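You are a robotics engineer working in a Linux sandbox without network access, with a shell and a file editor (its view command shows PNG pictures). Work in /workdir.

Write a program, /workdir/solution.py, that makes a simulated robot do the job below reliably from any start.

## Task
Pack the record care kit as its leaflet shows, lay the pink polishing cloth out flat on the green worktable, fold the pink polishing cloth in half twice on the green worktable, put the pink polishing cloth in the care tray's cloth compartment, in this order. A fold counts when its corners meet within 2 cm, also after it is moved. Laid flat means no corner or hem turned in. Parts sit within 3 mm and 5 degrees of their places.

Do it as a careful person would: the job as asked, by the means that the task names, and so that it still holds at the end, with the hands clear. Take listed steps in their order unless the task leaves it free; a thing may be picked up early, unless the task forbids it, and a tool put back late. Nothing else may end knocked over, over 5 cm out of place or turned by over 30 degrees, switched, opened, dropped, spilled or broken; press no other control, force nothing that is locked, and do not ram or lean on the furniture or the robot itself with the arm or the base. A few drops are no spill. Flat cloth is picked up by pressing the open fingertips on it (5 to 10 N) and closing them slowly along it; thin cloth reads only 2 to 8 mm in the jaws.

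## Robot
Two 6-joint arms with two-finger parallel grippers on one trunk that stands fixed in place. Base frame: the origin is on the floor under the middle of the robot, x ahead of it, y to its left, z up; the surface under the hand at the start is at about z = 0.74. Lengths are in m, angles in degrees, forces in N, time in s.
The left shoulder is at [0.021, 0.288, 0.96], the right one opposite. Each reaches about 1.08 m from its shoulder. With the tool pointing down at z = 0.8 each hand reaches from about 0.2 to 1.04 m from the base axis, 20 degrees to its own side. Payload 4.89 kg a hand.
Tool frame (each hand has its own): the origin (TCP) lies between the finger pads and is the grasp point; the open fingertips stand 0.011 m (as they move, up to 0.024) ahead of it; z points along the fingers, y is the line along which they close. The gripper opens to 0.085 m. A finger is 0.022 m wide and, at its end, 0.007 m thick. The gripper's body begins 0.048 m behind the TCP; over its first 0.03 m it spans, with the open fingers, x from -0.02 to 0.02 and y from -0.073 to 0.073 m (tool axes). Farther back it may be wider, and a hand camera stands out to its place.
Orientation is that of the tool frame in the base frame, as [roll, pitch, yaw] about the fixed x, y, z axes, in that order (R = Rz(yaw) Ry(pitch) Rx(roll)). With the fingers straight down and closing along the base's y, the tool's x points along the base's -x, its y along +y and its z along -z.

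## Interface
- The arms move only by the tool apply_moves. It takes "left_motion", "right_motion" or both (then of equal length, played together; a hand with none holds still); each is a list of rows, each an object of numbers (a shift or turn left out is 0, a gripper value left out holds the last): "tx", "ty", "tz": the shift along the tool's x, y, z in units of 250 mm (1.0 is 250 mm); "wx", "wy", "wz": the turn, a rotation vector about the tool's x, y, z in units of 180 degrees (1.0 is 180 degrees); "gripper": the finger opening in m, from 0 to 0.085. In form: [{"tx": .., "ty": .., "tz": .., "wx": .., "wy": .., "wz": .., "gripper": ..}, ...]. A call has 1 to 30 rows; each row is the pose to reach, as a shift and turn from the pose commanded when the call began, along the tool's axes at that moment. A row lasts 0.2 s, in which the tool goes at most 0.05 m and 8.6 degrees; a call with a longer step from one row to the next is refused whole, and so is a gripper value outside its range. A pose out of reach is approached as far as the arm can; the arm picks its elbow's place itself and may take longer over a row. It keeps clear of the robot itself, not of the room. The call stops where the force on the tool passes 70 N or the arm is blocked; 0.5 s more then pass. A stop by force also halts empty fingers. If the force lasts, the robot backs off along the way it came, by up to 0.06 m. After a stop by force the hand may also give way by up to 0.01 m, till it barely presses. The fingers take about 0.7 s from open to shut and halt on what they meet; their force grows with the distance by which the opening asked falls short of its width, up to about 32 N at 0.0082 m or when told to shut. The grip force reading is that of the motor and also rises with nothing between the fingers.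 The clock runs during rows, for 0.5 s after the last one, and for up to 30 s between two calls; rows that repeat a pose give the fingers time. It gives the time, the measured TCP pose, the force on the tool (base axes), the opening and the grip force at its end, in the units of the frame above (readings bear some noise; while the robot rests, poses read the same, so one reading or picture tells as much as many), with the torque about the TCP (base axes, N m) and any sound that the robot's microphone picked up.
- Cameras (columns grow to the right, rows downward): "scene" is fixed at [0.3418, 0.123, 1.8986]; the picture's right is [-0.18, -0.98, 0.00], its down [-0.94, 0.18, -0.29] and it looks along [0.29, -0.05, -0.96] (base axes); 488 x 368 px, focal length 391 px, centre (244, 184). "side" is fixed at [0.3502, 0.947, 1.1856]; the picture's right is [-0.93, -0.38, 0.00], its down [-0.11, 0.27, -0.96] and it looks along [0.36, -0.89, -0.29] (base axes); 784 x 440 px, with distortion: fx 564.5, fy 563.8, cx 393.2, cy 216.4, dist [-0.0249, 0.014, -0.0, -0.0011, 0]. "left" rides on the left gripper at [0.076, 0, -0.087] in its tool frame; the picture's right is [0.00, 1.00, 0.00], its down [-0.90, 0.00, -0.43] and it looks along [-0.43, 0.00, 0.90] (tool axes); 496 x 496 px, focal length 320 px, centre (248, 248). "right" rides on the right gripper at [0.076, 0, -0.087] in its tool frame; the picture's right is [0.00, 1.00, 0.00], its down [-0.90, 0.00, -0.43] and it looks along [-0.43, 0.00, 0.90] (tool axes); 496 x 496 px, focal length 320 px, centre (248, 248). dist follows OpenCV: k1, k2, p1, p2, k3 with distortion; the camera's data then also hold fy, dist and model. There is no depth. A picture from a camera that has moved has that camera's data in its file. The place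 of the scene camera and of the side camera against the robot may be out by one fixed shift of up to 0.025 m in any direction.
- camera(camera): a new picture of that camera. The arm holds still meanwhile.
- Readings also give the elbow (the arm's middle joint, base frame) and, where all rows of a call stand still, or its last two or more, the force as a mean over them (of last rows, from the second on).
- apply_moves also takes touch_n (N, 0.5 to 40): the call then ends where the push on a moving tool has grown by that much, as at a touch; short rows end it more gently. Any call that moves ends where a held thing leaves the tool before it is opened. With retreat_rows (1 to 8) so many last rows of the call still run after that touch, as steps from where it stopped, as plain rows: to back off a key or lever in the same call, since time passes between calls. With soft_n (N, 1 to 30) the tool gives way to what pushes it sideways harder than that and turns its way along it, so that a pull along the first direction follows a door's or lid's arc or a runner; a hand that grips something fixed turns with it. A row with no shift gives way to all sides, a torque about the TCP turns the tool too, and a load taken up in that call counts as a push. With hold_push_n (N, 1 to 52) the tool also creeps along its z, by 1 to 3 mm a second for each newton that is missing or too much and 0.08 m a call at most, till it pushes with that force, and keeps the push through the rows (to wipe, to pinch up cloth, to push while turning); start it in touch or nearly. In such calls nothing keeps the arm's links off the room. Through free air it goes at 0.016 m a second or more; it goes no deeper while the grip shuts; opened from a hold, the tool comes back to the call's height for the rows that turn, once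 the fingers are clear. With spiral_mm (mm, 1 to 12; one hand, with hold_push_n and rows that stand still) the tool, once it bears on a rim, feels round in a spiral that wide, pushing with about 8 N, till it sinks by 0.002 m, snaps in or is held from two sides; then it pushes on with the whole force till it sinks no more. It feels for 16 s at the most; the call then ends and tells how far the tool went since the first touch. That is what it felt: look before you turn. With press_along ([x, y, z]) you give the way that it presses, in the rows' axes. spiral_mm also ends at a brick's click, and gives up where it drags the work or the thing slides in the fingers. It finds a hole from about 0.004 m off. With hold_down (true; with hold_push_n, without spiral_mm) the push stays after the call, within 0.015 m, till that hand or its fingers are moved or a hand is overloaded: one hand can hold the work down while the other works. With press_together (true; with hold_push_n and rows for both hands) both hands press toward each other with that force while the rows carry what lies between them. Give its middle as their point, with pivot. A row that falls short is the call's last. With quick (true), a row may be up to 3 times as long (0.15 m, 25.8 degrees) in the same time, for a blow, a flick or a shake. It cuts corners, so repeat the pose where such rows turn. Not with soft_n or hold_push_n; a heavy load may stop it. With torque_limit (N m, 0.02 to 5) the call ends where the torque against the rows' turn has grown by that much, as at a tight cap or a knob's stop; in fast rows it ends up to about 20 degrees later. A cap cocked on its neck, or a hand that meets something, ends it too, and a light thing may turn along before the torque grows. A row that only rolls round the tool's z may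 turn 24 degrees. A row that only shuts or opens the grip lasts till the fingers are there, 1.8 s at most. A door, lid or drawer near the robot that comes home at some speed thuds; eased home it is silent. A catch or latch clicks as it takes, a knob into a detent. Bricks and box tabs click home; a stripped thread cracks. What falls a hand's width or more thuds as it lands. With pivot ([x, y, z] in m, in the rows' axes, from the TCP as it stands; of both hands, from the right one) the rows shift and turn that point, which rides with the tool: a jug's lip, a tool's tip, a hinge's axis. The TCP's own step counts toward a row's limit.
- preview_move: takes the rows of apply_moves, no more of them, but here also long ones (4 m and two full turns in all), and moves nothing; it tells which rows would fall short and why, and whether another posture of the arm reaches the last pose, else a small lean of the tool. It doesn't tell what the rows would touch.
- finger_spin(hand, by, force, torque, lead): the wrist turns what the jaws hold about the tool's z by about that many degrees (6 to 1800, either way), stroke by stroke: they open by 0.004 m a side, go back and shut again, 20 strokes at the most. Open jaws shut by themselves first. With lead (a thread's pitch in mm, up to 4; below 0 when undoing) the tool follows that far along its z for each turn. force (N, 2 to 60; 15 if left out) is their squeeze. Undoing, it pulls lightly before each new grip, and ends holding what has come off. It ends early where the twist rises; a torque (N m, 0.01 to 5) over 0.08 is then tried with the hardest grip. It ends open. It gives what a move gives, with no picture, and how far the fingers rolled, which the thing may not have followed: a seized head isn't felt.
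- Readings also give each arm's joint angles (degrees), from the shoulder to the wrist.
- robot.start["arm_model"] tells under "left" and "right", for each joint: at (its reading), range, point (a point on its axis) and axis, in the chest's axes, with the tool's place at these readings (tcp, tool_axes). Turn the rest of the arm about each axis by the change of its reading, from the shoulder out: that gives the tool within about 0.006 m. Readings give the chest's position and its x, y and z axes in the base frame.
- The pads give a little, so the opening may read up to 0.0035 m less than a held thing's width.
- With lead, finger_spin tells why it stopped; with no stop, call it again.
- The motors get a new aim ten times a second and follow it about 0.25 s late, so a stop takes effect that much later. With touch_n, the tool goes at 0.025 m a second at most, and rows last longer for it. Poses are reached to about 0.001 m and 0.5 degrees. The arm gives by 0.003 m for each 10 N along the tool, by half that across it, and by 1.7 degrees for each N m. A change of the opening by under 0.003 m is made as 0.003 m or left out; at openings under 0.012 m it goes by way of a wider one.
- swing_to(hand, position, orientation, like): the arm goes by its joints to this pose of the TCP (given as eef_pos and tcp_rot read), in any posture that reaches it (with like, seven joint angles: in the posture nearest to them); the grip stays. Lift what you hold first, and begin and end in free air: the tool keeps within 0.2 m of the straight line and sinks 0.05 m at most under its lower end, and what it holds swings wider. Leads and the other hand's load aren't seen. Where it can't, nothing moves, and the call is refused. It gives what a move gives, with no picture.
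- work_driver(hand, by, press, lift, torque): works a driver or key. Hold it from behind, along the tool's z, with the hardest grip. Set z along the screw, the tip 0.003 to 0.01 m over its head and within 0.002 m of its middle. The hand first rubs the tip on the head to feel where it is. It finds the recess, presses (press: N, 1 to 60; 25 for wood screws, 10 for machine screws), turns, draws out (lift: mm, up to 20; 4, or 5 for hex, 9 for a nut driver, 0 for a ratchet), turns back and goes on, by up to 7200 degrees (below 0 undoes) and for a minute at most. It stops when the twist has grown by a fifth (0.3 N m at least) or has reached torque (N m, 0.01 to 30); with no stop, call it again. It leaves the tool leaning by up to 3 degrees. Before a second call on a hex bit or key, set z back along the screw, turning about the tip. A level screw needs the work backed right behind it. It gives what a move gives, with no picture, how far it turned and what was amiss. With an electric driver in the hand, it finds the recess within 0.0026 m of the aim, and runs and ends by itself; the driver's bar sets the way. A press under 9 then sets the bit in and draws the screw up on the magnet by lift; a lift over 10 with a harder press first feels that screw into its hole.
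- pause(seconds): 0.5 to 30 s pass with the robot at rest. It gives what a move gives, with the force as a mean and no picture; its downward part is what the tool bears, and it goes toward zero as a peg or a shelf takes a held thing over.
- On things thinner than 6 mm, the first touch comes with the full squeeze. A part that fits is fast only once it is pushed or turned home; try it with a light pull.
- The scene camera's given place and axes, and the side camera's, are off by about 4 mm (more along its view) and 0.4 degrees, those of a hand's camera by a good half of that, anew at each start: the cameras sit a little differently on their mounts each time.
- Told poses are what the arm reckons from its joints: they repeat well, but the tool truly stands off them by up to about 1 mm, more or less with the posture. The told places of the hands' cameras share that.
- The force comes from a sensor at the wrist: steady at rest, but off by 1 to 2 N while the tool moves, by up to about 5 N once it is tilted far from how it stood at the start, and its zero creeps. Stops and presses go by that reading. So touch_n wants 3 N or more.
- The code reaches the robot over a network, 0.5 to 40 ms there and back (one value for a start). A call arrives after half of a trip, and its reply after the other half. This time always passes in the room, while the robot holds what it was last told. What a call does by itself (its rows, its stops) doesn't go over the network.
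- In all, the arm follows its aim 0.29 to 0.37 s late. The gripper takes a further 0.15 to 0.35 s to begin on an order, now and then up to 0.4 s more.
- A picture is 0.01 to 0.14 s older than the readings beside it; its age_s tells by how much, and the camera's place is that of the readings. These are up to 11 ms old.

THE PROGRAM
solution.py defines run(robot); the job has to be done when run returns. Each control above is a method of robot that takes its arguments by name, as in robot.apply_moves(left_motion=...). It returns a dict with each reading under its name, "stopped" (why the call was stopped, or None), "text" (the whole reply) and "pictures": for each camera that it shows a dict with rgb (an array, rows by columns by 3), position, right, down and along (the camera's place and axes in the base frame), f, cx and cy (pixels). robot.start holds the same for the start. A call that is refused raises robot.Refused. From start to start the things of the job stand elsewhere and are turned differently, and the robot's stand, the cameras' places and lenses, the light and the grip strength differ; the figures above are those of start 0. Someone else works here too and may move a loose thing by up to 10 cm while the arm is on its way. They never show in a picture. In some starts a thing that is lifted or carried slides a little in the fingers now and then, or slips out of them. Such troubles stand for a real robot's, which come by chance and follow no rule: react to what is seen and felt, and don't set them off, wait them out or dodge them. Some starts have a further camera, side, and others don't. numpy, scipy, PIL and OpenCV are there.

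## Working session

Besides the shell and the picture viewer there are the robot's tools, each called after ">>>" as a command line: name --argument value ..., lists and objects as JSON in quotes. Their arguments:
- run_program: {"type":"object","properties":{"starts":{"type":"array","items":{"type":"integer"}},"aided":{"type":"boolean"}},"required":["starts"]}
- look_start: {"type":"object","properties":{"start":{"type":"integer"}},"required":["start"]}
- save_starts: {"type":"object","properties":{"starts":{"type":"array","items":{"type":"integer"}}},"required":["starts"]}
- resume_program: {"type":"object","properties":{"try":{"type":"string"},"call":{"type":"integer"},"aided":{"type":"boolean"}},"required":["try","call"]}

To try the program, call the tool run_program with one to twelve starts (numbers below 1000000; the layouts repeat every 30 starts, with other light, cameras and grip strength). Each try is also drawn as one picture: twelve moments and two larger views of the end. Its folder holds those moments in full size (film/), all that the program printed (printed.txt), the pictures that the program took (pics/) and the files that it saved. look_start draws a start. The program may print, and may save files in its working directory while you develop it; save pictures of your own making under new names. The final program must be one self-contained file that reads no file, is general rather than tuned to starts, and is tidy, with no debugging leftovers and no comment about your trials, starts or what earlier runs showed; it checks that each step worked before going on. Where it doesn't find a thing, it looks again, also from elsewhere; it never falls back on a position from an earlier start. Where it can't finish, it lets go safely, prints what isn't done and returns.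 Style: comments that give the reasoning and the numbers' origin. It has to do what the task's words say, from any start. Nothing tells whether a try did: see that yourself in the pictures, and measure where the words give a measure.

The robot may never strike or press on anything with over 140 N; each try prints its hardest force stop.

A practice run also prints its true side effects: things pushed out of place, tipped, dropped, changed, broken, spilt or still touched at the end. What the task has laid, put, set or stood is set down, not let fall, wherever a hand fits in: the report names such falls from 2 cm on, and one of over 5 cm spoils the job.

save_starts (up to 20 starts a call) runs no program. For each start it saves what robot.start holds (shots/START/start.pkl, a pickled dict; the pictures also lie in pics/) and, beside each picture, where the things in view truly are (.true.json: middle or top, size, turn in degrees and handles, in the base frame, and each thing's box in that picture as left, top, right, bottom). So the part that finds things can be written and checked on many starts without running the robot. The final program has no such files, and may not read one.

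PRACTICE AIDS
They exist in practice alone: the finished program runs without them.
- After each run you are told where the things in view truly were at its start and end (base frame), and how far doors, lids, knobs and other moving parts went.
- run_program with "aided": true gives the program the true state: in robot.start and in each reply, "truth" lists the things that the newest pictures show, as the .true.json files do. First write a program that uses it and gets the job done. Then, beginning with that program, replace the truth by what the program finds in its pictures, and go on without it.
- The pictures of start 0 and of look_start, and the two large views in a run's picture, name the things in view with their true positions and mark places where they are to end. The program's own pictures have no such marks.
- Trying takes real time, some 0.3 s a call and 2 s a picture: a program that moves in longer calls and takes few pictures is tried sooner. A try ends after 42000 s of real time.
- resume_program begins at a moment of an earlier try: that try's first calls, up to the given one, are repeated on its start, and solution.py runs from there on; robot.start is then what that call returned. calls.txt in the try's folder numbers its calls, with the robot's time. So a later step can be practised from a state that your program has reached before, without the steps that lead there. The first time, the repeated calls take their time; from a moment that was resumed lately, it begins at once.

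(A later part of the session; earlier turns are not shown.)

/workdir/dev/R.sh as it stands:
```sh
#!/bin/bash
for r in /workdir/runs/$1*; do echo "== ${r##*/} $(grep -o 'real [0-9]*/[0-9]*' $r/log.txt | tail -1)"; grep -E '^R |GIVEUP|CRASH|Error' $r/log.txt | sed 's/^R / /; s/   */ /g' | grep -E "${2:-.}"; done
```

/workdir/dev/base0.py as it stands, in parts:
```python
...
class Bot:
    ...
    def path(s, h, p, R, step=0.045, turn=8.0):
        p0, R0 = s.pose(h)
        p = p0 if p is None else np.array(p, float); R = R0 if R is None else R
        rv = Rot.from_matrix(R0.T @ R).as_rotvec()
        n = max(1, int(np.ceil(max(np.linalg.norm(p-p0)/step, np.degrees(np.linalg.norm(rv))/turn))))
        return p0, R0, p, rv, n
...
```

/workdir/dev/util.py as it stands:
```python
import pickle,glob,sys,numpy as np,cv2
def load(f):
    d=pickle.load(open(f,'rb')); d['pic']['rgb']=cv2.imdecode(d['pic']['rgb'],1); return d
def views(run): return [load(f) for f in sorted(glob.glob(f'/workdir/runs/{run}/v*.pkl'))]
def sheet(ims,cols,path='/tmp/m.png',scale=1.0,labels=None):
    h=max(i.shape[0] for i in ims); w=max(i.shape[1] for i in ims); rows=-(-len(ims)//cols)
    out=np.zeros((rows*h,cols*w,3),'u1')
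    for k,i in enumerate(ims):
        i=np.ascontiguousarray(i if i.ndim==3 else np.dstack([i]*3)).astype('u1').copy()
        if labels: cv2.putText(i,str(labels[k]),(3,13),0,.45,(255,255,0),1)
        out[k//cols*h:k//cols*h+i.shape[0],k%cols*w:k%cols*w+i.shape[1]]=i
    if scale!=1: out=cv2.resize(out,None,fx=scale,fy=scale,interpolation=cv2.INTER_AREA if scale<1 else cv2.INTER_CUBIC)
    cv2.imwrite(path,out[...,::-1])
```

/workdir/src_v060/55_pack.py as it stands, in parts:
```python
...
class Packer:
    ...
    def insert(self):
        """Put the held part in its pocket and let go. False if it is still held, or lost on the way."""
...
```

>>> run_program --starts '[421,451,883,913,94,124,96,126,140,123]' --aided true

```text
start 421: the program ran to its end; ended at 438 s after 241 calls; force stops 0; side effects: none; picture: runs/062_start421/film.png
truly, at the start (base frame, m): record care tray middle [0.677, -0.2, 0.761], turned -90.0 degrees; blue cleaner bottle middle [0.556, 0.121, 0.788], turned 67.0 degrees; orange cleaner bottle middle [0.53, -0.385, 0.776], turned -93.0 degrees; yellow stylus brush middle [0.53, -0.082, 0.774], turned -90.0 degrees; silver record weight middle [0.446, -0.027, 0.768], turned 152.0 degrees; black stylus scale middle [0.465, -0.365, 0.76], turned -84.0 degrees; walnut record brush middle [0.461, -0.23, 0.765], turned -104.0 degrees; green bubble level middle [0.478, -0.118, 0.76], turned -64.0 degrees; brass spindle adapter middle [0.53, -0.31, 0.765], turned -88.0 degrees; red stylus box middle [0.53, -0.148, 0.762], turned -85.0 degrees; purple stylus gel pot middle [0.533, -0.232, 0.762], turned -95.0 degrees; pink polishing cloth middle [0.75, 0.341, 0.758], its own corners [[0.761, 0.466, 0.76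], [0.75, 0.364, 0.741], [0.83, 0.269, 0.741], [0.659, 0.336, 0.741]], 32% lying open; green worktable top [0.72, -0.18, 0.74], turned -90.0 degrees; care tray's cloth compartment top [0.677, -0.079, 0.755], turned -90.0 degrees; beige work board middle [0.605, -0.2, 0.744], turned -90.0 degrees
truly, at the end (base frame, m): record care tray middle [0.677, -0.2, 0.761], turned -90.0 degrees; blue cleaner bottle middle [0.735, -0.254, 0.802], turned 81.0 degrees; orange cleaner bottle middle [0.53, -0.385, 0.776], turned -93.0 degrees; yellow stylus brush middle [0.53, -0.082, 0.774], turned -90.0 degrees; silver record weight middle [0.675, -0.265, 0.774], turned 157.0 degrees; black stylus scale middle [0.465, -0.365, 0.76], turned -84.0 degrees; walnut record brush middle [0.461, -0.23, 0.765], turned -104.0 degrees; green bubble level middle [0.478, -0.118, 0.76], turned -64.0 degrees; brass spindle adapter middle [0.53, -0.31, 0.765], turned -88.0 degrees; red stylus box middle [0.53, -0.148, 0.762], turned -85.0 degrees; purple stylus gel pot middle [0.533, -0.232, 0.762], turned -95.0 degrees; pink polishing cloth middle [0.614, 0.214, 0.75], its own corners [[0.465, 0.113, 0.741], [0.581, 0.262, 0.741], [0.757, 0.285, 0.745], [0.614, 0.279, 0.746]], 44% lying open; green worktable top [0.72, -0.18, 0.74], turned -90.0 degrees; care tray's cloth compartment top [0.677, -0.079, 0.755], turned -90.0 degrees

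start 451: the program ran to its end; ended at 446 s after 260 calls; force stops 0; side effects: none; picture: runs/062_start451/film.png
truly, at the start (base frame, m): record care tray middle [0.677, -0.2, 0.761], turned -90.0 degrees; blue cleaner bottle middle [0.556, 0.121, 0.788], turned 67.0 degrees; orange cleaner bottle middle [0.53, -0.385, 0.776], turned -93.0 degrees; yellow stylus brush middle [0.53, -0.082, 0.774], turned -90.0 degrees; silver record weight middle [0.446, -0.027, 0.768], turned 152.0 degrees; black stylus scale middle [0.465, -0.365, 0.76], turned -84.0 degrees; walnut record brush middle [0.461, -0.23, 0.765], turned -104.0 degrees; green bubble level middle [0.478, -0.118, 0.76], turned -64.0 degrees; brass spindle adapter middle [0.53, -0.31, 0.765], turned -88.0 degrees; red stylus box middle [0.53, -0.148, 0.762], turned -85.0 degrees; purple stylus gel pot middle [0.533, -0.232, 0.762], turned -95.0 degrees; pink polishing cloth middle [0.75, 0.341, 0.758], its own corners [[0.761, 0.466, 0.76], [0.75, 0.364, 0.741], [0.83, 0.269, 0.741], [0.659, 0.336, 0.741]], 32% lying open; green worktable top [0.72, -0.18, 0.74], turned -90.0 degrees; care tray's cloth compartment top [0.677, -0.079, 0.755], turned -90.0 degrees; beige work board middle [0.605, -0.2, 0.744], turned -90.0 degrees
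truly, at the end (base frame, m): record care tray middle [0.677, -0.2, 0.761], turned -90.0 degrees; blue cleaner bottle middle [0.735, -0.255, 0.802], turned 86.0 degrees; orange cleaner bottle middle [0.53, -0.385, 0.776], turned -93.0 degrees; yellow stylus brush middle [0.53, -0.082, 0.774], turned -90.0 degrees; silver record weight middle [0.675, -0.265, 0.774], turned 146.0 degrees; black stylus scale middle [0.465, -0.365, 0.76], turned -84.0 degrees; walnut record brush middle [0.461, -0.23, 0.765], turned -104.0 degrees; green bubble level middle [0.478, -0.118, 0.76], turned -64.0 degrees; brass spindle adapter middle [0.53, -0.31, 0.765], turned -88.0 degrees; red stylus box middle [0.53, -0.148, 0.762], turned -85.0 degrees; purple stylus gel pot middle [0.533, -0.232, 0.762], turned -95.0 degrees; pink polishing cloth middle [0.631, 0.204, 0.743], its own corners [[0.75, 0.075, 0.75], [0.512, 0.082, 0.747], [0.513, 0.337, 0.741], [0.758, 0.321, 0.749]], 94% lying open; green worktable top [0.72, -0.18, 0.74], turned -90.0 degrees; care tray's cloth compartment top [0.677, -0.079, 0.755], turned -90.0 degrees

start 883: the program ran to its end; ended at 274 s after 167 calls; force stops 0; side effects: none; picture: runs/062_start883/film.png
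truly, at the start (base frame, m): record care tray middle [0.627, -0.25, 0.761], turned -90.0 degrees; blue cleaner bottle middle [0.515, 0.021, 0.788], turned 137.0 degrees; orange cleaner bottle middle [0.491, -0.442, 0.776], turned -176.0 degrees; yellow stylus brush middle [0.48, -0.132, 0.774], turned -90.0 degrees; silver record weight middle [0.389, -0.107, 0.768], turned 170.0 degrees; black stylus scale middle [0.408, -0.485, 0.756], turned 180.0 degrees; walnut record brush middle [0.415, -0.29, 0.765], turned -94.0 degrees; green bubble level middle [0.392, -0.18, 0.76], turned 19.0 degrees; brass spindle adapter middle [0.48, -0.36, 0.765], turned -88.0 degrees; red stylus box middle [0.493, -0.195, 0.762], turned -111.0 degrees; purple stylus gel pot middle [0.487, -0.292, 0.762], turned 122.0 degrees; pink polishing cloth middle [0.679, 0.285, 0.757], its own corners [[0.685, 0.403, 0.741], [0.703, 0.303, 0.741], [0.764, 0.22, 0.741], [0.58, 0.271, 0.741]], 33% lying open; green worktable top [0.67, -0.23, 0.74], turned -90.0 degrees; care tray's cloth compartment top [0.627, -0.129, 0.755], turned -90.0 degrees; beige work board middle [0.555, -0.25, 0.744], turned -90.0 degrees
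truly, at the end (base frame, m): record care tray middle [0.627, -0.25, 0.761], turned -90.0 degrees; blue cleaner bottle middle [0.685, -0.306, 0.802], turned 149.0 degrees; orange cleaner bottle middle [0.491, -0.442, 0.776], turned -176.0 degrees; yellow stylus brush middle [0.48, -0.132, 0.774], turned -90.0 degrees; silver record weight middle [0.625, -0.314, 0.774], turned 169.0 degrees; black stylus scale middle [0.408, -0.485, 0.756], turned 180.0 degrees; walnut record brush middle [0.415, -0.29, 0.765], turned -94.0 degrees; green bubble level middle [0.392, -0.18, 0.76], turned 19.0 degrees; brass spindle adapter middle [0.48, -0.36, 0.765], turned -88.0 degrees; red stylus box middle [0.493, -0.195, 0.762], turned -111.0 degrees; purple stylus gel pot middle [0.487, -0.292, 0.762], turned 122.0 degrees; pink polishing cloth middle [0.533, 0.375, 0.739], its own corners [[0.589, 0.49, 0.715], [0.587, 0.479, 0.712], [0.591, 0.249, 0.741], [0.592, 0.25, 0.754]], 48% lying open; green worktable top [0.67, -0.23, 0.74], turned -90.0 degrees; care tray's cloth compartment top [0.627, -0.129, 0.755], turned -90.0 degrees; beige work board middle [0.555, -0.25, 0.744], turned -90.0 degrees

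start 913: the program ran to its end; ended at 200 s after 140 calls; force stops 0; side effects: care cloth on the floor; picture: runs/062_start913/film.png
truly, at the start (base frame, m): record care tray middle [0.627, -0.25, 0.761], turned -90.0 degrees; blue cleaner bottle middle [0.515, 0.021, 0.788], turned 137.0 degrees; orange cleaner bottle middle [0.491, -0.442, 0.776], turned -176.0 degrees; yellow stylus brush middle [0.48, -0.132, 0.774], turned -90.0 degrees; silver record weight middle [0.389, -0.107, 0.768], turned 170.0 degrees; black stylus scale middle [0.408, -0.485, 0.756], turned 180.0 degrees; walnut record brush middle [0.415, -0.29, 0.765], turned -94.0 degrees; green bubble level middle [0.392, -0.18, 0.76], turned 19.0 degrees; brass spindle adapter middle [0.48, -0.36, 0.765], turned -88.0 degrees; red stylus box middle [0.493, -0.195, 0.762], turned -111.0 degrees; purple stylus gel pot middle [0.487, -0.292, 0.762], turned 122.0 degrees; pink polishing cloth middle [0.679, 0.285, 0.757], its own corners [[0.685, 0.403, 0.741], [0.703, 0.303, 0.741], [0.764, 0.22, 0.741], [0.58, 0.271, 0.741]], 33% lying open; green worktable top [0.67, -0.23, 0.74], turned -90.0 degrees; care tray's cloth compartment top [0.627, -0.129, 0.755], turned -90.0 degrees; beige work board middle [0.555, -0.25, 0.744], turned -90.0 degrees
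truly, at the end (base frame, m): record care tray middle [0.627, -0.25, 0.761], turned -90.0 degrees; blue cleaner bottle middle [0.685, -0.305, 0.802], turned 149.0 degrees; orange cleaner bottle middle [0.491, -0.442, 0.776], turned -176.0 degrees; yellow stylus brush middle [0.48, -0.132, 0.774], turned -90.0 degrees; silver record weight middle [0.625, -0.315, 0.774], turned 177.0 degrees; black stylus scale middle [0.408, -0.485, 0.756], turned 180.0 degrees; walnut record brush middle [0.415, -0.29, 0.765], turned -94.0 degrees; green bubble level middle [0.392, -0.18, 0.76], turned 19.0 degrees; brass spindle adapter middle [0.48, -0.36, 0.765], turned -88.0 degrees; red stylus box middle [0.493, -0.195, 0.762], turned -111.0 degrees; purple stylus gel pot middle [0.487, -0.292, 0.762], turned 122.0 degrees; pink polishing cloth middle [0.58, 0.496, 0.014], its own corners [[0.649, 0.533, 0.009], [0.571, 0.55, 0.003], [0.703, 0.44, 0.022], [0.549, 0.477, 0.001]], 26% lying open; green worktable top [0.67, -0.23, 0.74], turned -90.0 degrees; care tray's cloth compartment top [0.627, -0.129, 0.755], turned -90.0 degrees; beige work board middle [0.555, -0.25, 0.744], turned -90.0 degrees

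start 94: the program ran to its end; ended at 289 s after 187 calls; force stops 0; side effects: none; picture: runs/062_start94/film.png
truly, at the start (base frame, m): record care tray middle [0.577, -0.1, 0.761], turned -90.0 degrees; blue cleaner bottle middle [0.485, 0.237, 0.788], turned -55.0 degrees; orange cleaner bottle middle [0.413, -0.261, 0.776], turned 101.0 degrees; yellow stylus brush middle [0.451, 0.046, 0.774], turned -112.0 degrees; silver record weight middle [0.374, 0.078, 0.768], turned -70.0 degrees; black stylus scale middle [0.377, -0.341, 0.756], turned 30.0 degrees; walnut record brush middle [0.365, -0.14, 0.765], turned -94.0 degrees; green bubble level middle [0.363, 0.001, 0.76], turned 169.0 degrees; brass spindle adapter middle [0.43, -0.21, 0.765], turned -88.0 degrees; red stylus box middle [0.436, 0.002, 0.762], turned -5.0 degrees; purple stylus gel pot middle [0.433, -0.132, 0.762], turned -95.0 degrees; pink polishing cloth middle [0.644, 0.416, 0.759], its own corners [[0.619, 0.539, 0.753], [0.625, 0.436, 0.741], [0.741, 0.332, 0.741], [0.545, 0.4, 0.741]], 36% lying open; green worktable top [0.62, -0.08, 0.74], turned -90.0 degrees; care tray's cloth compartment top [0.577, 0.021, 0.755], turned -90.0 degrees; beige work board middle [0.505, -0.1, 0.744], turned -90.0 degrees; box leaflet middle [0.995, -0.53, 0.975], turned -90.0 degrees
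truly, at the end (base frame, m): record care tray middle [0.577, -0.1, 0.761], turned -90.0 degrees; blue cleaner bottle middle [0.634, -0.155, 0.802], turned -34.0 degrees; orange cleaner bottle middle [0.413, -0.261, 0.776], turned 102.0 degrees; yellow stylus brush middle [0.451, 0.046, 0.774], turned -112.0 degrees; silver record weight middle [0.575, -0.164, 0.774], turned -67.0 degrees; black stylus scale middle [0.377, -0.341, 0.756], turned 30.0 degrees; walnut record brush middle [0.365, -0.14, 0.765], turned -94.0 degrees; green bubble level middle [0.363, 0.001, 0.76], turned 169.0 degrees; brass spindle adapter middle [0.43, -0.21, 0.765], turned -88.0 degrees; red stylus box middle [0.436, 0.002, 0.762], turned -5.0 degrees; purple stylus gel pot middle [0.433, -0.132, 0.762], turned -95.0 degrees; pink polishing cloth middle [0.576, 0.038, 0.769], its own corners [[0.489, 0.035, 0.756], [0.632, 0.023, 0.758], [0.641, 0.09, 0.756], [0.628, 0.095, 0.756]], 21% lying open; green worktable top [0.62, -0.08, 0.74], turned -90.0 degrees; care tray's cloth compartment top [0.577, 0.021, 0.755], turned -90.0 degrees; beige work board middle [0.505, -0.1, 0.744], turned -90.0 degrees

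start 124: the program ran to its end; ended at 290 s after 189 calls; force stops 0; side effects: none; picture: runs/062_start124/film.png
truly, at the start (base frame, m): record care tray middle [0.577, -0.1, 0.761], turned -90.0 degrees; blue cleaner bottle middle [0.485, 0.237, 0.788], turned -55.0 degrees; orange cleaner bottle middle [0.413, -0.261, 0.776], turned 101.0 degrees; yellow stylus brush middle [0.451, 0.046, 0.774], turned -112.0 degrees; silver record weight middle [0.374, 0.078, 0.768], turned -70.0 degrees; black stylus scale middle [0.377, -0.341, 0.756], turned 30.0 degrees; walnut record brush middle [0.365, -0.14, 0.765], turned -94.0 degrees; green bubble level middle [0.363, 0.001, 0.76], turned 169.0 degrees; brass spindle adapter middle [0.43, -0.21, 0.765], turned -88.0 degrees; red stylus box middle [0.436, 0.002, 0.762], turned -5.0 degrees; purple stylus gel pot middle [0.433, -0.132, 0.762], turned -95.0 degrees; pink polishing cloth middle [0.644, 0.416, 0.759], its own corners [[0.619, 0.539, 0.753], [0.625, 0.436, 0.741], [0.741, 0.332, 0.741], [0.545, 0.4, 0.741]], 36% lying open; green worktable top [0.62, -0.08, 0.74], turned -90.0 degrees; care tray's cloth compartment top [0.577, 0.021, 0.755], turned -90.0 degrees; care kit leaflet middle [0.995, 0.37, 0.975], turned -90.0 degrees; beige work board middle [0.505, -0.1, 0.744], turned -90.0 degrees
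truly, at the end (base frame, m): record care tray middle [0.577, -0.1, 0.761], turned -90.0 degrees; blue cleaner bottle middle [0.635, -0.155, 0.802], turned -37.0 degrees; orange cleaner bottle middle [0.413, -0.261, 0.776], turned 102.0 degrees; yellow stylus brush middle [0.451, 0.046, 0.774], turned -112.0 degrees; silver record weight middle [0.575, -0.165, 0.774], turned -76.0 degrees; black stylus scale middle [0.377, -0.341, 0.756], turned 30.0 degrees; walnut record brush middle [0.365, -0.14, 0.765], turned -94.0 degrees; green bubble level middle [0.363, 0.001, 0.76], turned 169.0 degrees; brass spindle adapter middle [0.43, -0.21, 0.765], turned -88.0 degrees; red stylus box middle [0.436, 0.002, 0.762], turned -5.0 degrees; purple stylus gel pot middle [0.433, -0.132, 0.762], turned -95.0 degrees; pink polishing cloth middle [0.568, 0.024, 0.772], its own corners [[0.489, 0.061, 0.756], [0.611, 0.036, 0.769], [0.642, 0.06, 0.756], [0.575, 0.066, 0.761]], 20% lying open; green worktable top [0.62, -0.08, 0.74], turned -90.0 degrees; care tray's cloth compartment top [0.577, 0.021, 0.755], turned -90.0 degrees; beige work board middle [0.505, -0.1, 0.744], turned -90.0 degrees

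start 96: the program ran to its end; ended at 557 s after 336 calls; force stops 0; side effects: none; picture: runs/062_start96/film.png
truly, at the start (base frame, m): record care tray middle [0.527, -0.2, 0.761], turned -90.0 degrees; blue cleaner bottle middle [0.425, 0.087, 0.788], turned -117.0 degrees; orange cleaner bottle middle [0.399, -0.375, 0.776], turned 25.0 degrees; yellow stylus brush middle [0.393, -0.072, 0.774], turned 57.0 degrees; silver record weight middle [0.288, -0.02, 0.768], turned -77.0 degrees; black stylus scale middle [0.307, -0.431, 0.758], turned 145.0 degrees; walnut record brush middle [0.315, -0.24, 0.765], turned -94.0 degrees; green bubble level middle [0.319, -0.142, 0.76], turned -110.0 degrees; brass spindle adapter middle [0.38, -0.31, 0.765], turned -88.0 degrees; red stylus box middle [0.38, -0.148, 0.762], turned -85.0 degrees; purple stylus gel pot middle [0.383, -0.232, 0.762], turned -95.0 degrees; pink polishing cloth middle [0.646, 0.368, 0.757], its own corners [[0.667, 0.485, 0.741], [0.661, 0.384, 0.741], [0.722, 0.296, 0.741], [0.547, 0.36, 0.741]], 33% lying open; green worktable top [0.57, -0.18, 0.74], turned -90.0 degrees; care tray's cloth compartment top [0.527, -0.079, 0.755], turned -90.0 degrees; care kit leaflet middle [0.95, 0.257, 0.975], turned -91.0 degrees; beige work board middle [0.455, -0.2, 0.744], turned -90.0 degrees
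truly, at the end (base frame, m): record care tray middle [0.527, -0.2, 0.761], turned -90.0 degrees; blue cleaner bottle middle [0.585, -0.255, 0.802], turned -104.0 degrees; orange cleaner bottle middle [0.399, -0.375, 0.776], turned 25.0 degrees; yellow stylus brush middle [0.393, -0.072, 0.774], turned 57.0 degrees; silver record weight middle [0.525, -0.265, 0.774], turned -72.0 degrees; black stylus scale middle [0.307, -0.431, 0.758], turned 145.0 degrees; walnut record brush middle [0.315, -0.24, 0.765], turned -94.0 degrees; green bubble level middle [0.319, -0.142, 0.76], turned -110.0 degrees; brass spindle adapter middle [0.38, -0.31, 0.765], turned -88.0 degrees; red stylus box middle [0.38, -0.148, 0.762], turned -85.0 degrees; purple stylus gel pot middle [0.383, -0.232, 0.762], turned -95.0 degrees; pink polishing cloth middle [0.505, 0.248, 0.751], its own corners [[0.44, 0.112, 0.761], [0.642, 0.214, 0.753], [0.467, 0.385, 0.748], [0.443, 0.278, 0.746]], 56% lying open; green worktable top [0.57, -0.18, 0.74], turned -90.0 degrees; care tray's cloth compartment top [0.527, -0.079, 0.755], turned -90.0 degrees; care kit leaflet middle [0.95, 0.257, 0.975], turned -91.0 degrees

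start 126: the program ran to its end; ended at 475 s after 281 calls; force stops 0; side effects: none; picture: runs/062_start126/film.png
truly, at the start (base frame, m): record care tray middle [0.527, -0.2, 0.761], turned -90.0 degrees; blue cleaner bottle middle [0.425, 0.088, 0.788], turned -117.0 degrees; orange cleaner bottle middle [0.399, -0.375, 0.776], turned 25.0 degrees; yellow stylus brush middle [0.393, -0.072, 0.774], turned 57.0 degrees; silver record weight middle [0.288, -0.02, 0.768], turned -77.0 degrees; black stylus scale middle [0.308, -0.431, 0.758], turned 145.0 degrees; walnut record brush middle [0.315, -0.24, 0.765], turned -94.0 degrees; green bubble level middle [0.319, -0.142, 0.76], turned -110.0 degrees; brass spindle adapter middle [0.38, -0.31, 0.765], turned -88.0 degrees; red stylus box middle [0.38, -0.148, 0.762], turned -85.0 degrees; purple stylus gel pot middle [0.383, -0.232, 0.762], turned -95.0 degrees; pink polishing cloth middle [0.646, 0.368, 0.757], its own corners [[0.666, 0.485, 0.741], [0.661, 0.384, 0.741], [0.722, 0.297, 0.741], [0.547, 0.36, 0.741]], 33% lying open; green worktable top [0.57, -0.18, 0.74], turned -90.0 degrees; care tray's cloth compartment top [0.527, -0.079, 0.755], turned -90.0 degrees; care kit leaflet middle [0.95, 0.257, 0.975], turned -91.0 degrees; beige work board middle [0.455, -0.2, 0.744], turned -90.0 degrees
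truly, at the end (base frame, m): record care tray middle [0.527, -0.2, 0.761], turned -90.0 degrees; blue cleaner bottle middle [0.585, -0.255, 0.802], turned -105.0 degrees; orange cleaner bottle middle [0.399, -0.375, 0.776], turned 25.0 degrees; yellow stylus brush middle [0.393, -0.072, 0.774], turned 57.0 degrees; silver record weight middle [0.524, -0.265, 0.774], turned -78.0 degrees; black stylus scale middle [0.308, -0.431, 0.758], turned 145.0 degrees; walnut record brush middle [0.315, -0.24, 0.765], turned -94.0 degrees; green bubble level middle [0.319, -0.142, 0.76], turned -110.0 degrees; brass spindle adapter middle [0.38, -0.31, 0.765], turned -88.0 degrees; red stylus box middle [0.38, -0.148, 0.762], turned -85.0 degrees; purple stylus gel pot middle [0.383, -0.232, 0.762], turned -95.0 degrees; pink polishing cloth middle [0.661, 0.203, 0.743], its own corners [[0.782, 0.323, 0.741], [0.794, 0.085, 0.741], [0.539, 0.071, 0.749], [0.552, 0.307, 0.741]], 95% lying open; green worktable top [0.57, -0.18, 0.74], turned -90.0 degrees; care tray's cloth compartment top [0.527, -0.079, 0.755], turned -90.0 degrees; care kit leaflet middle [0.95, 0.257, 0.975], turned -91.0 degrees

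start 140: the program ran to its end; ended at 440 s after 245 calls; force stops 0; side effects: none; picture: runs/062_start140/film.png
truly, at the start (base frame, m): record care tray middle [0.725, -0.209, 0.761], turned -91.0 degrees; blue cleaner bottle middle [0.599, 0.126, 0.788], turned 55.0 degrees; orange cleaner bottle middle [0.575, -0.392, 0.776], turned -94.0 degrees; yellow stylus brush middle [0.579, -0.089, 0.774], turned -91.0 degrees; silver record weight middle [0.489, -0.014, 0.768], turned -150.0 degrees; black stylus scale middle [0.511, -0.371, 0.76], turned -85.0 degrees; walnut record brush middle [0.512, -0.246, 0.765], turned -95.0 degrees; green bubble level middle [0.541, -0.083, 0.76], turned 0.0 degrees; brass spindle adapter middle [0.572, -0.33, 0.765], turned 54.0 degrees; red stylus box middle [0.578, -0.155, 0.762], turned -86.0 degrees; purple stylus gel pot middle [0.58, -0.239, 0.762], turned -96.0 degrees; pink polishing cloth middle [0.768, 0.384, 0.759], its own corners [[0.809, 0.499, 0.742], [0.799, 0.394, 0.741], [0.84, 0.31, 0.741], [0.671, 0.383, 0.741]], 31% lying open; green worktable top [0.77, -0.18, 0.74], turned -90.0 degrees; care tray's cloth compartment top [0.726, -0.088, 0.755], turned -91.0 degrees; beige work board middle [0.653, -0.208, 0.744], turned -91.0 degrees
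truly, at the end (base frame, m): record care tray middle [0.725, -0.209, 0.761], turned -91.0 degrees; blue cleaner bottle middle [0.782, -0.265, 0.802], turned 67.0 degrees; orange cleaner bottle middle [0.575, -0.392, 0.776], turned -94.0 degrees; yellow stylus brush middle [0.579, -0.089, 0.774], turned -91.0 degrees; silver record weight middle [0.721, -0.274, 0.774], turned -155.0 degrees; black stylus scale middle [0.511, -0.371, 0.76], turned -85.0 degrees; walnut record brush middle [0.512, -0.246, 0.765], turned -95.0 degrees; green bubble level middle [0.541, -0.083, 0.76], turned 0.0 degrees; brass spindle adapter middle [0.572, -0.33, 0.765], turned 54.0 degrees; red stylus box middle [0.578, -0.155, 0.762], turned -86.0 degrees; purple stylus gel pot middle [0.58, -0.239, 0.762], turned -96.0 degrees; pink polishing cloth middle [0.582, 0.427, 0.739], its own corners [[0.636, 0.538, 0.71], [0.644, 0.536, 0.72], [0.643, 0.3, 0.747], [0.64, 0.302, 0.741]], 49% lying open; green worktable top [0.77, -0.18, 0.74], turned -90.0 degrees; care tray's cloth compartment top [0.726, -0.088, 0.755], turned -91.0 degrees; beige work board middle [0.653, -0.208, 0.744], turned -91.0 degrees

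start 123: the program ran to its end; ended at 413 s after 231 calls; force stops 0; side effects: none; picture: runs/062_start123/film.png
truly, at the start (base frame, m): record care tray middle [0.677, -0.15, 0.761], turned -90.0 degrees; blue cleaner bottle middle [0.611, 0.141, 0.788], turned 48.0 degrees; orange cleaner bottle middle [0.53, -0.335, 0.776], turned -93.0 degrees; yellow stylus brush middle [0.53, -0.068, 0.774], turned -18.0 degrees; silver record weight middle [0.502, 0.06, 0.768], turned 12.0 degrees; black stylus scale middle [0.461, -0.389, 0.757], turned 47.0 degrees; walnut record brush middle [0.465, -0.19, 0.765], turned -94.0 degrees; green bubble level middle [0.489, -0.051, 0.76], turned -180.0 degrees; brass spindle adapter middle [0.529, -0.281, 0.765], turned -137.0 degrees; red stylus box middle [0.527, -0.126, 0.762], turned 167.0 degrees; purple stylus gel pot middle [0.533, -0.182, 0.762], turned -95.0 degrees; pink polishing cloth middle [0.74, 0.424, 0.757], its own corners [[0.738, 0.53, 0.741], [0.739, 0.445, 0.741], [0.821, 0.36, 0.741], [0.644, 0.418, 0.741]], 32% lying open; green worktable top [0.72, -0.13, 0.74], turned -90.0 degrees; care tray's cloth compartment top [0.677, -0.029, 0.755], turned -90.0 degrees; beige work board middle [0.605, -0.15, 0.744], turned -90.0 degrees
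truly, at the end (base frame, m): record care tray middle [0.677, -0.15, 0.761], turned -90.0 degrees; blue cleaner bottle middle [0.734, -0.205, 0.802], turned 59.0 degrees; orange cleaner bottle middle [0.53, -0.335, 0.776], turned -93.0 degrees; yellow stylus brush middle [0.53, -0.068, 0.774], turned -18.0 degrees; silver record weight middle [0.676, -0.214, 0.774], turned 13.0 degrees; black stylus scale middle [0.461, -0.389, 0.757], turned 47.0 degrees; walnut record brush middle [0.465, -0.19, 0.765], turned -94.0 degrees; green bubble level middle [0.489, -0.051, 0.76], turned -180.0 degrees; brass spindle adapter middle [0.529, -0.281, 0.765], turned -137.0 degrees; red stylus box middle [0.527, -0.126, 0.762], turned 167.0 degrees; purple stylus gel pot middle [0.533, -0.182, 0.762], turned -95.0 degrees; pink polishing cloth middle [0.49, 0.278, 0.755], its own corners [[0.443, 0.37, 0.741], [0.473, 0.353, 0.747], [0.45, 0.13, 0.747], [0.583, 0.265, 0.741]], 32% lying open; green worktable top [0.72, -0.13, 0.74], turned -90.0 degrees; care tray's cloth compartment top [0.677, -0.029, 0.755], turned -90.0 degrees
```

```bash
cd /workdir; dev/R.sh 062 | cut -c1-130
```

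```text
== 062_start123 real 2/919
 VAR 0.035 0.0
 leans [-30. -0.] [-30. -7.] heading 90
 strip spans [151. 235.] brink 1 over 13 axis 90
 strip far 1 4 near 3 1 z -24 -30 1 3 top 14 ord 1032
 badstrip
GIVEUP dev time
== 062_start124 real 1/707
 VAR 0.025 0.015
 leans [-30. 0.] [-30. -15.] heading 93
 strip spans [132. 255.] brink 0 over 19 axis 89
 strip far -8 5 near -2 0 z -3 -4 1 3 top 10 ord 2103
 clamp True gap 1.6 [-2.5 0. 0.4]
 clamped far -4 -12 near -2 0 z 28 -1 1 3 top 28 ord 2103
 bite 17
 A | al 161 -8 -5 lat -34 -11 -13 dz -7 -7 -6 top 36 | err 171 
 hang | al 9 -59 -31 lat 10 23 49 dz -165 -134 -226 top 152 | err 233 
 relaid -211 -54 -8 31 x 50 76 25 18 z 3 1 1 -29
 B 70 25 | al -74 -25 -1 lat -32 17 17 dz 7 6 -38 top 42 | err 99 
 hang | al 47 -52 -16 lat 21 32 54 dz -163 -136 -242 top 152 | err 248 
 relaid -210 -55 -8 35 x 48 78 18 26 z 3 1 1 -25
 B 50 0 | al -68 -20 11 lat -31 28 15 dz 3 2 -40 top 35 | err 101 
 hang | al 32 -68 16 lat 14 80 49 dz -163 -302 -248 top 152 | err 320 
 relaid -199 -30 16 37 x 49 25 10 -17 z 2 11 -102 -23
 B 90 0 | al -23 1 32 lat 28 38 66 dz 1 -113 -41 top 43 | err 119 
 free | al -23 -1 29 lat 26 33 64 dz 5 -110 -40 top 41 | err 117 spans [113. 125.]
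 clamp True gap 4.8 [-1.8 0.8 1.6]
 clamped | al -35 -14 4 lat 26 36 68 dz 2 -106 -32 top 43 | err 113 
 hang | al -19 51 3 lat 22 154 68 dz -32 -170 -37 top 173 | err 235 
 over | al -17 91 4 lat 24 150 70 dz -34 -149 -42 top 172 | err 230 
 down True | al -29 -10 -12 lat 29 155 71 dz -13 -20 -18 top 70 | err 157 
 stowed | al -24 1 6 lat 31 153 67 dz 13 0 5 top 67 | err 153 spans [124. 150.]
 inbay [-65. -87.] [61. 65.]
== 062_start126 real 1/915
 VAR 0.035 0.015
 leans [-30. -0.] [-30. -0.] heading 95
 strip spans [135. 237.] brink -1 over 8 axis 90
 strip far 7 -5 near 3 -1 z -26 -26 5 5 top 7 ord 1230
 badstrip
GIVEUP dev time
== 062_start140 real 1/888
 VAR 0.035 0.0
 leans [-30. -0.] [-30. -3.] heading 93
 strip spans [153. 239.] brink -3 over 8 axis 90
 strip far -2 5 near 5 1 z -18 -31 1 3 top 13 ord 1032
 badstrip
 leans [-30. -0.] [-30. -3.] heading 94
 strip spans [154. 239.] brink -3 over 11 axis 90
 strip far 2 8 near 2 3 z -20 -30 1 7 top 12 ord 1032
 badstrip
GIVEUP no strip
== 062_start421 real 1/927
 VAR 0.025 0.015
 leans [-30. -0.] [-30. 0.] heading 90
 strip spans [156. 251.] brink -4 over 15 axis 90
 strip far -1 2 near -1 1 z -10 -12 1 2 top 8 ord 1032
 badstrip
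GIVEUP dev time
== 062_start451 real 2/908
 VAR 0.035 0.0
 leans [-30. 0.] [-30. 0.] heading 90
 strip spans [149. 235.] brink 1 over 11 axis 90
 strip far -1 1 near -1 2 z -27 -30 1 2 top 10 ord 1032
 badstrip
GIVEUP dev time
== 062_start883 real 2/560
 VAR 0.035 0.015
 leans [-30. 0.] [-30. 0.] heading 103
 strip spans [135. 238.] brink -1 over 15 axis 90
 strip far -3 1 near 6 1 z -15 -32 1 2 top 15 ord 1032
 badstrip
 leans [-30. -0.] [-30. 0.] heading 88
 strip spans [132. 238.] brink -1 over 4 axis 91
 strip far -11 2 near -1 1 z -25 -28 1 14 top 14 ord 0123
 badstrip
GIVEUP no strip
== 062_start913 real 1/432
 VAR 0.025 0.015
 leans [-30. 0.] [-30. 0.] heading 101
 strip spans [134. 255.] brink 1 over 20 axis 89
 strip far 8 -1 near 6 1 z -4 -15 1 2 top 15 ord 1032
 clamp True gap 1.5 [ 0.4 0. -0.5]
 clamped far 7 -13 near 6 1 z -5 -14 1 2 top 14 ord 1032
 bite 19
 A | al 71 -53 -59 lat -73 -22 -23 dz -4 -4 -3 top 28 | err 139 
 hang | al -3 -59 -40 lat 10 68 -23 dz -121 -270 -205 top 153 | err 285 
 relaid -161 -99 47 20 x 13 50 -79 85 z 7 2 -74 -8
 B 70 0 | al -56 53 48 lat -22 88 -74 dz -3 -115 -20 top 35 | err 191 
 hang | al -19 -28 -13 lat -38 75 -55 dz -106 -267 -198 top 153 | err 279 
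 relaid -162 -95 46 17 x 15 45 -86 106 z 4 2 -77 -6
 B 70 25 | al -77 30 18 lat -32 119 -106 dz 3 -96 -11 top 33 | err 241 
 hang | al 4 -10 13 lat -22 67 -45 dz -110 -266 -199 top 151 | err 274 
 relaid -160 -94 52 8 x 10 29 -70 75 z 13 21 -75 -28
 B 50 0 | al 23 24 36 lat 13 95 -57 dz -13 -201 -133 top 40 | err 224 
 free | al -17 -73 -110 lat -78 22 -132 dz 6 -2 19 top -697 | err 173 
CRASH Traceback (most recent call last):
AttributeError: 'NoneType' object has no attribute 'axis'
== 062_start94 real 1/706
 VAR 0.025 0.015
 leans [-30. -0.] [-30. -14.] heading 96
 strip spans [130. 251.] brink -2 over 18 axis 90
 strip far -4 5 near -2 1 z -8 -9 4 4 top 8 ord 2103
 clamp True gap 2.4 [ 0.6 1.6 -0.6]
 clamped far 1 1 near -5 3 z -8 -13 4 4 top 16 ord 2103
 bite 17
 A | al 108 -27 -23 lat -33 -8 -11 dz -17 -14 -14 top 37 | err 137 
 hang | al 41 -76 -17 lat 16 82 -12 dz -154 -296 -225 top 160 | err 316 
 relaid -200 -53 37 19 x 42 34 -49 51 z 14 3 -81 5
 B 50 0 | al -25 -6 11 lat 6 59 -10 dz 8 -119 -42 top 39 | err 139 
 hang | al 16 -18 -1 lat 4 70 -6 dz -153 -301 -226 top 159 | err 310 
 relaid -200 -55 38 20 x 41 40 -34 47 z 13 3 -84 1
 B 90 0 | al -58 11 9 lat -1 72 -10 dz 10 -86 -5 top 45 | err 139 
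 hang | al 15 -13 -8 lat 2 66 -1 dz -152 -301 -227 top 158 | err 308 
 relaid -199 -55 41 22 x 41 40 -35 41 z 12 3 -82 -3
 B 70 25 | al -47 20 15 lat -1 69 -1 dz 20 -94 -13 top 40 | err 150 
 free | al -53 0 6 lat -6 64 -5 dz 27 -88 -7 top 39 | err 145 spans [122. 128.]
 clamp True gap 6.3 [0.7 2.1 0.6]
 clamped | al -71 -35 -4 lat -6 58 0 dz 14 -98 4 top 41 | err 134 
 hang | al -4 73 39 lat 10 133 28 dz -61 -120 -8 top 173 | err 193 
 over | al -4 70 38 lat 10 133 25 dz -61 -122 -8 top 171 | err 194 
 down True | al -69 -53 -4 lat 2 144 6 dz -9 -13 -5 top 52 | err 154 
 stowed | al -67 -55 5 lat 9 152 13 dz 2 0 0 top 57 | err 162 spans [131. 157.]
 inbay [-80. -87.] [50. 71.]
== 062_start96 real 2/994
 VAR 0.025 0.015
GIVEUP dev time
```

```bash
cd /workdir; for s in 94 913; do awk '/R leans/{f=1} f' runs/062_start$s/log.txt | grep -E 'pic v|^R ' | cut -c1-60 | head -32 | awk '{printf "%s %s %s; ", $2,$3,$4}'; echo; done
```

```text
leans [-30. -0.]; pic v026 scene; pic v027 left; strip spans [130.; pic v028 scene; strip far -4; pic v029 side; pic v030 left; pic v031 left; pic v032 side; clamp True gap; pic v033 scene; clamped far 1; bite 17 ; pic v034 scene; A | al; pic v035 side; pic v036 left; pic v037 scene; hang | al; pic v038 side; pic v039 scene; relaid -200 -53; pic v040 scene; B 50 0; pic v041 side; pic v042 scene; hang | al; pic v043 side; pic v044 scene; relaid -200 -55; pic v045 scene; 
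leans [-30. 0.]; pic v023 scene; pic v024 left; strip spans [134.; pic v025 scene; strip far 8; pic v026 side; pic v027 left; pic v028 left; pic v029 side; clamp True gap; pic v030 scene; clamped far 7; bite 19 ; pic v031 scene; A | al; pic v032 side; pic v033 left; pic v034 scene; hang | al; pic v035 side; pic v036 scene; relaid -161 -99; pic v037 scene; B 70 0; pic v038 side; pic v039 scene; hang | al; pic v040 side; pic v041 scene; relaid -162 -95; pic v042 scene; 
```

```bash
cd /workdir/dev; python - <<'E'
from util import *
ims=[];lab=[]
for s,ns,c in ((94,(27,30,31,36,29,32,35,38),(0.55,.56,.76)),(913,(24,27,28,33,26,29,32,35),(0.55,.41,.76))):
  for n in ns:
    d=load(f'/workdir/runs/062_start{s}/v{n:03d}.pkl'); p=d['pic']; im=p['rgb']
    if d['camera']=='left': im=cv2.resize(im,(390,390))
    else:
        P=np.array(c)-p['position']; z=P@p['along']; x=p['cx']+p['f']*(P@p['right'])/z; y=p['cy']+p['f']*(P@p['down'])/z
        k=390/(.36*p['f']/z); im=cv2.warpAffine(im,np.array([[k,0,195-k*x],[0,k,195-k*y]]),(390,390),flags=cv2.INTER_CUBIC)
    ims.append((255*(im/255.)**0.8).astype('u1')); lab.append(f'{s} {n} {d["camera"]}')
sheet(ims,4,labels=lab,scale=.85)
E
```

```text
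(no output)
```

View /tmp/m.png

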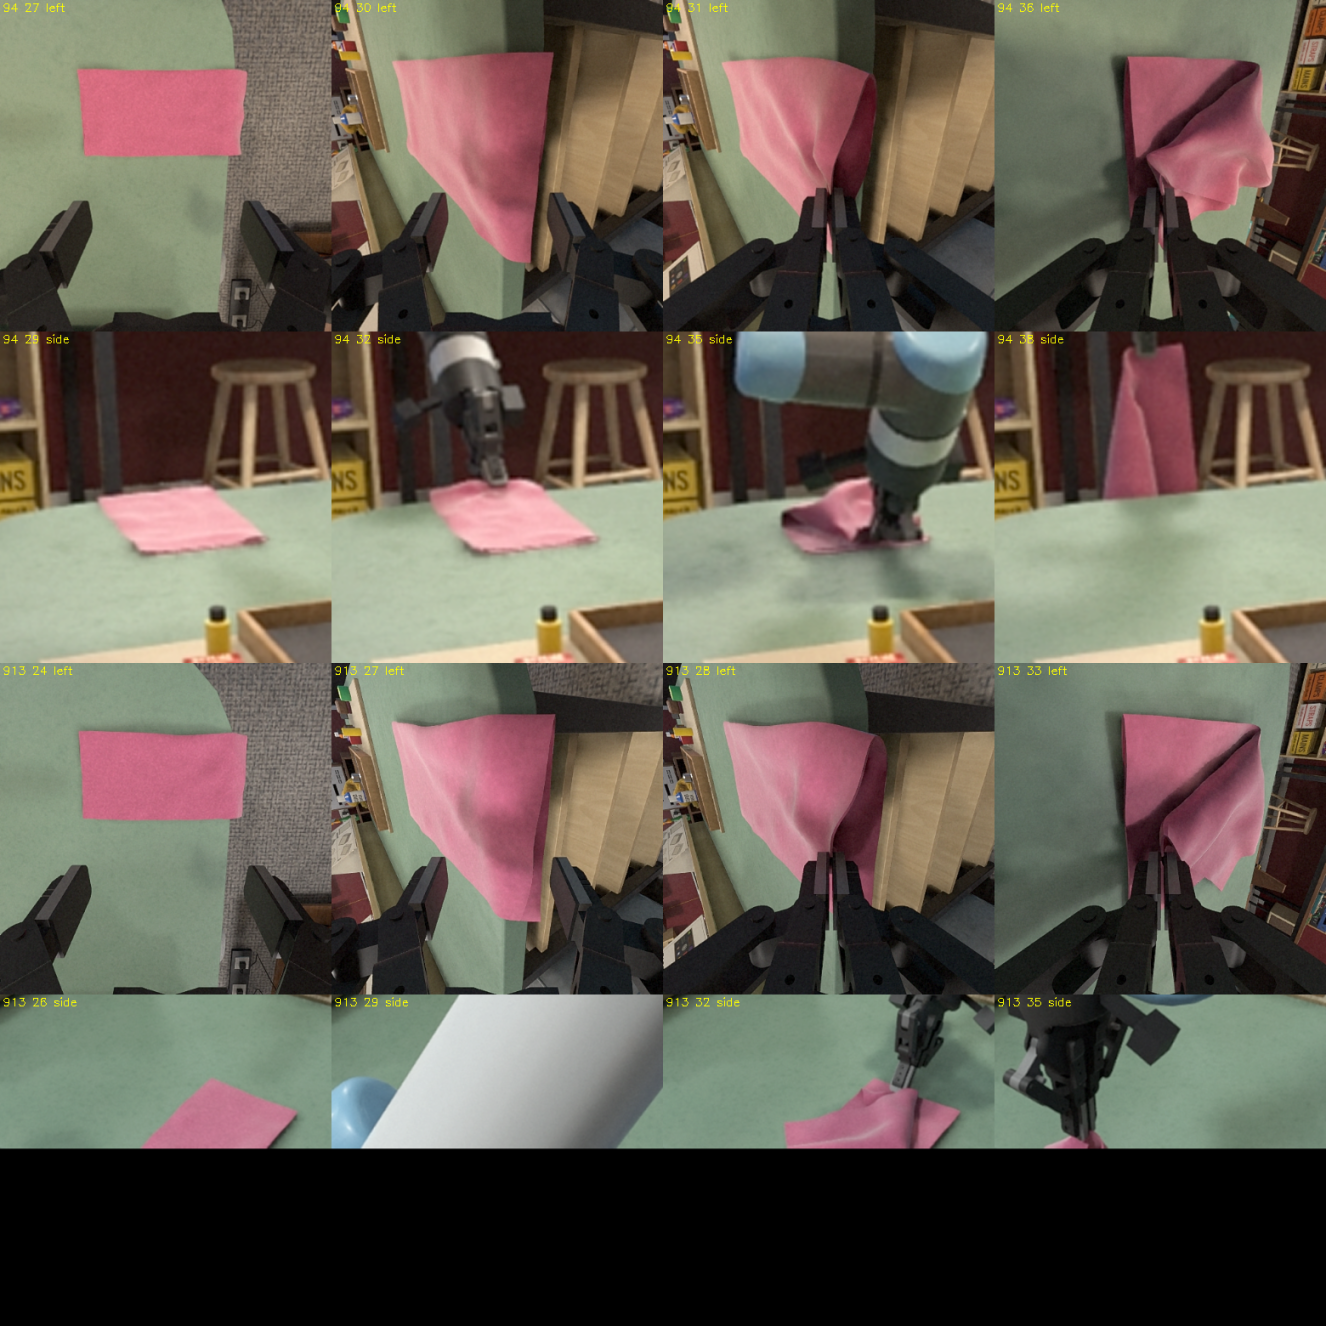

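```bash
cd /workdir; for s in 94 913 124; do awk '/R strip far/{f=1} f' runs/062_start$s/log.txt | grep -E 'apply|^R ' | cut -c1-190 | head -14 | sed 's/real [0-9/]* t [0-9.]*//; s/  */ /g'; echo; done; python - <<'E'
import sys; sys.path.insert(0,'/workdir/dev')
from util import *
for s,ns in ((94,(28,33,34,37)),(913,(25,30,31,34))):
  for n in ns:
    d=load(f'/workdir/runs/062_start{s}/v{n:03d}.pkl'); print(s,n,(np.array(d['all']['pink polishing cloth']['own_corners'])*1000).round().tolist(), d['last']['left_eef_pos'])
E
```

```text
R strip far -4 5 near -2 1 z -8 -9 4 4 top 8 ord 2103
 [117] apply 4 {'quick': True} ('l', [0.5442, 0.7047, 0.9002], [-125.0, 0.0, -180.0], [-0.4, 0.4, -0.7], 0.0603)
 [118] apply 4 ('l', [0.5449, 0.7026, 0.7604], [-124.9, 0.0, 180.0], [0.3, 1.5, -0.5], 0.0603)
 [119] apply 5 ('l', [0.5454, 0.6436, 0.7603], [-125.0, 0.0, -180.0], [0.7, 1.8, -1.2], 0.0603)
 [121] apply 6 ('l', [0.5453, 0.6437, 0.7604], [-125.0, 0.0, -180.0], [0.6, 1.6, -0.6], 0.0024)
R clamp True gap 2.4 [ 0.6 1.6 -0.6]
R clamped far 1 1 near -5 3 z -8 -13 4 4 top 16 ord 2103
R bite 17
 [125] apply 20 ('l', [0.5457, 0.3869, 0.7698], [135.3, -0.3, -179.9], [0.4, -0.8, 0.2], 0.0024)
R A | al 108 -27 -23 lat -33 -8 -11 dz -17 -14 -14 top 37 | err 137 
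 [129] apply 17 ('l', [0.5456, 0.6695, 0.9133], [179.7, 0.1, 179.8], [0.4, -0.3, 0.1], 0.0024)
R hang | al 41 -76 -17 lat 16 82 -12 dz -154 -296 -225 top 160 | err 316 
 [132] apply 18 ('l', [0.5447, 0.3945, 0.7698], [135.1, 0.0, -180.0], [0.9, -0.8, 0.0], 0.0024)
R relaid -200 -53 37 19 x 42 34 -49 51 z 14 3 -81 5

R strip far 8 -1 near 6 1 z -4 -15 1 2 top 15 ord 1032
 [96] apply 4 {'quick': True} ('l', [0.5476, 0.554, 0.9013], [-125.0, 0.2, 179.6], [0.1, -1.2, -0.9], 0.0603)
 [97] apply 4 ('l', [0.5478, 0.5537, 0.761], [-125.0, 0.1, 179.5], [0.4, -0.8, -0.7], 0.0603)
 [98] apply 6 ('l', [0.5468, 0.4941, 0.761], [-125.1, 0.1, 179.5], [0.4, 0.0, -0.6], 0.0603)
 [100] apply 6 ('l', [0.5468, 0.4942, 0.7609], [-125.1, 0.1, 179.6], [0.4, 0.0, -0.5], 0.0015)
R clamp True gap 1.5 [ 0.4 0. -0.5]
R clamped far 7 -13 near 6 1 z -5 -14 1 2 top 14 ord 1032
R bite 19
 [104] apply 20 ('l', [0.5444, 0.2401, 0.7691], [135.2, -0.2, 179.4], [-0.5, -0.1, -0.1], 0.0015)
R A | al 71 -53 -59 lat -73 -22 -23 dz -4 -4 -3 top 28 | err 139 
 [108] apply 17 ('l', [0.5475, 0.5194, 0.9102], [179.7, 0.0, 179.8], [-0.1, 0.3, -0.3], 0.0015)
R hang | al -3 -59 -40 lat 10 68 -23 dz -121 -270 -205 top 153 | err 285 
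 [111] apply 18 ('l', [0.546, 0.2467, 0.7692], [135.1, 0.2, 179.9], [0.2, -0.3, -0.7], 0.0015)
R relaid -161 -99 47 20 x 13 50 -79 85 z 7 2 -74 -8

R strip far -8 5 near -2 0 z -3 -4 1 3 top 10 ord 2103
 [119] apply 4 {'quick': True} ('l', [0.544, 0.7037, 0.9006], [-125.1, 0.2, 179.2], [-2.1, 1.2, 0.0], 0.0604)
 [120] apply 4 ('l', [0.5429, 0.7035, 0.7608], [-125.0, -0.2, 179.6], [-1.6, 0.2, 0.8], 0.0604)
 [121] apply 5 ('l', [0.5429, 0.6438, 0.7611], [-125.1, -0.2, 179.6], [-2.0, -0.2, 0.1], 0.0604)
 [123] apply 6 ('l', [0.5428, 0.644, 0.7611], [-124.7, 0.1, 179.6], [-2.5, 0.0, 0.4], 0.0016)
R clamp True gap 1.6 [-2.5 0. 0.4]
R clamped far -4 -12 near -2 0 z 28 -1 1 3 top 28 ord 2103
R bite 17
 [127] apply 20 ('l', [0.5399, 0.3887, 0.7687], [135.0, -0.3, 179.4], [-0.5, 0.0, -1.6], 0.0012)
R A | al 161 -8 -5 lat -34 -11 -13 dz -7 -7 -6 top 36 | err 171 
 [131] apply 17 ('l', [0.543, 0.6698, 0.9116], [179.9, 0.1, 179.6], [-1.1, 0.4, 0.0], 0.0012)
R hang | al 9 -59 -31 lat 10 23 49 dz -165 -134 -226 top 152 | err 233 
 [134] apply 18 ('l', [0.5431, 0.3954, 0.7691], [135.1, 0.1, 179.9], [-0.5, 0.1, -1.6], 0.0012)
R relaid -211 -54 -8 31 x 50 76 25 18 z 3 1 1 -29

94 28 [[592.0, 388.0, 744.0], [587.0, 638.0, 731.0], [592.0, 642.0, 732.0], [593.0, 390.0, 744.0]] [0.5864, 0.5172, 0.9794]
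94 33 [[592.0, 390.0, 744.0], [583.0, 630.0, 727.0], [584.0, 629.0, 732.0], [595.0, 395.0, 744.0]] [0.5453, 0.6437, 0.7604]
94 34 [[592.0, 389.0, 744.0], [617.0, 524.0, 741.0], [584.0, 416.0, 758.0], [595.0, 393.0, 744.0]] [0.5457, 0.3869, 0.7698]
94 37 [[505.0, 602.0, 588.0], [571.0, 719.0, 730.0], [587.0, 678.0, 884.0], [599.0, 661.0, 659.0]] [0.5456, 0.6695, 0.9133]
913 25 [[592.0, 492.0, 725.0], [591.0, 484.0, 736.0], [592.0, 235.0, 742.0], [591.0, 241.0, 741.0]] [0.5858, 0.3669, 0.9794]
913 30 [[593.0, 493.0, 726.0], [580.0, 486.0, 735.0], [592.0, 235.0, 742.0], [591.0, 241.0, 741.0]] [0.5468, 0.4942, 0.7609]
913 31 [[642.0, 365.0, 741.0], [569.0, 294.0, 745.0], [592.0, 235.0, 742.0], [591.0, 241.0, 741.0]] [0.5444, 0.2401, 0.7691]
913 34 [[552.0, 542.0, 726.0], [562.0, 545.0, 847.0], [585.0, 505.0, 642.0], [494.0, 486.0, 577.0]] [0.5475, 0.5194, 0.9102]
```

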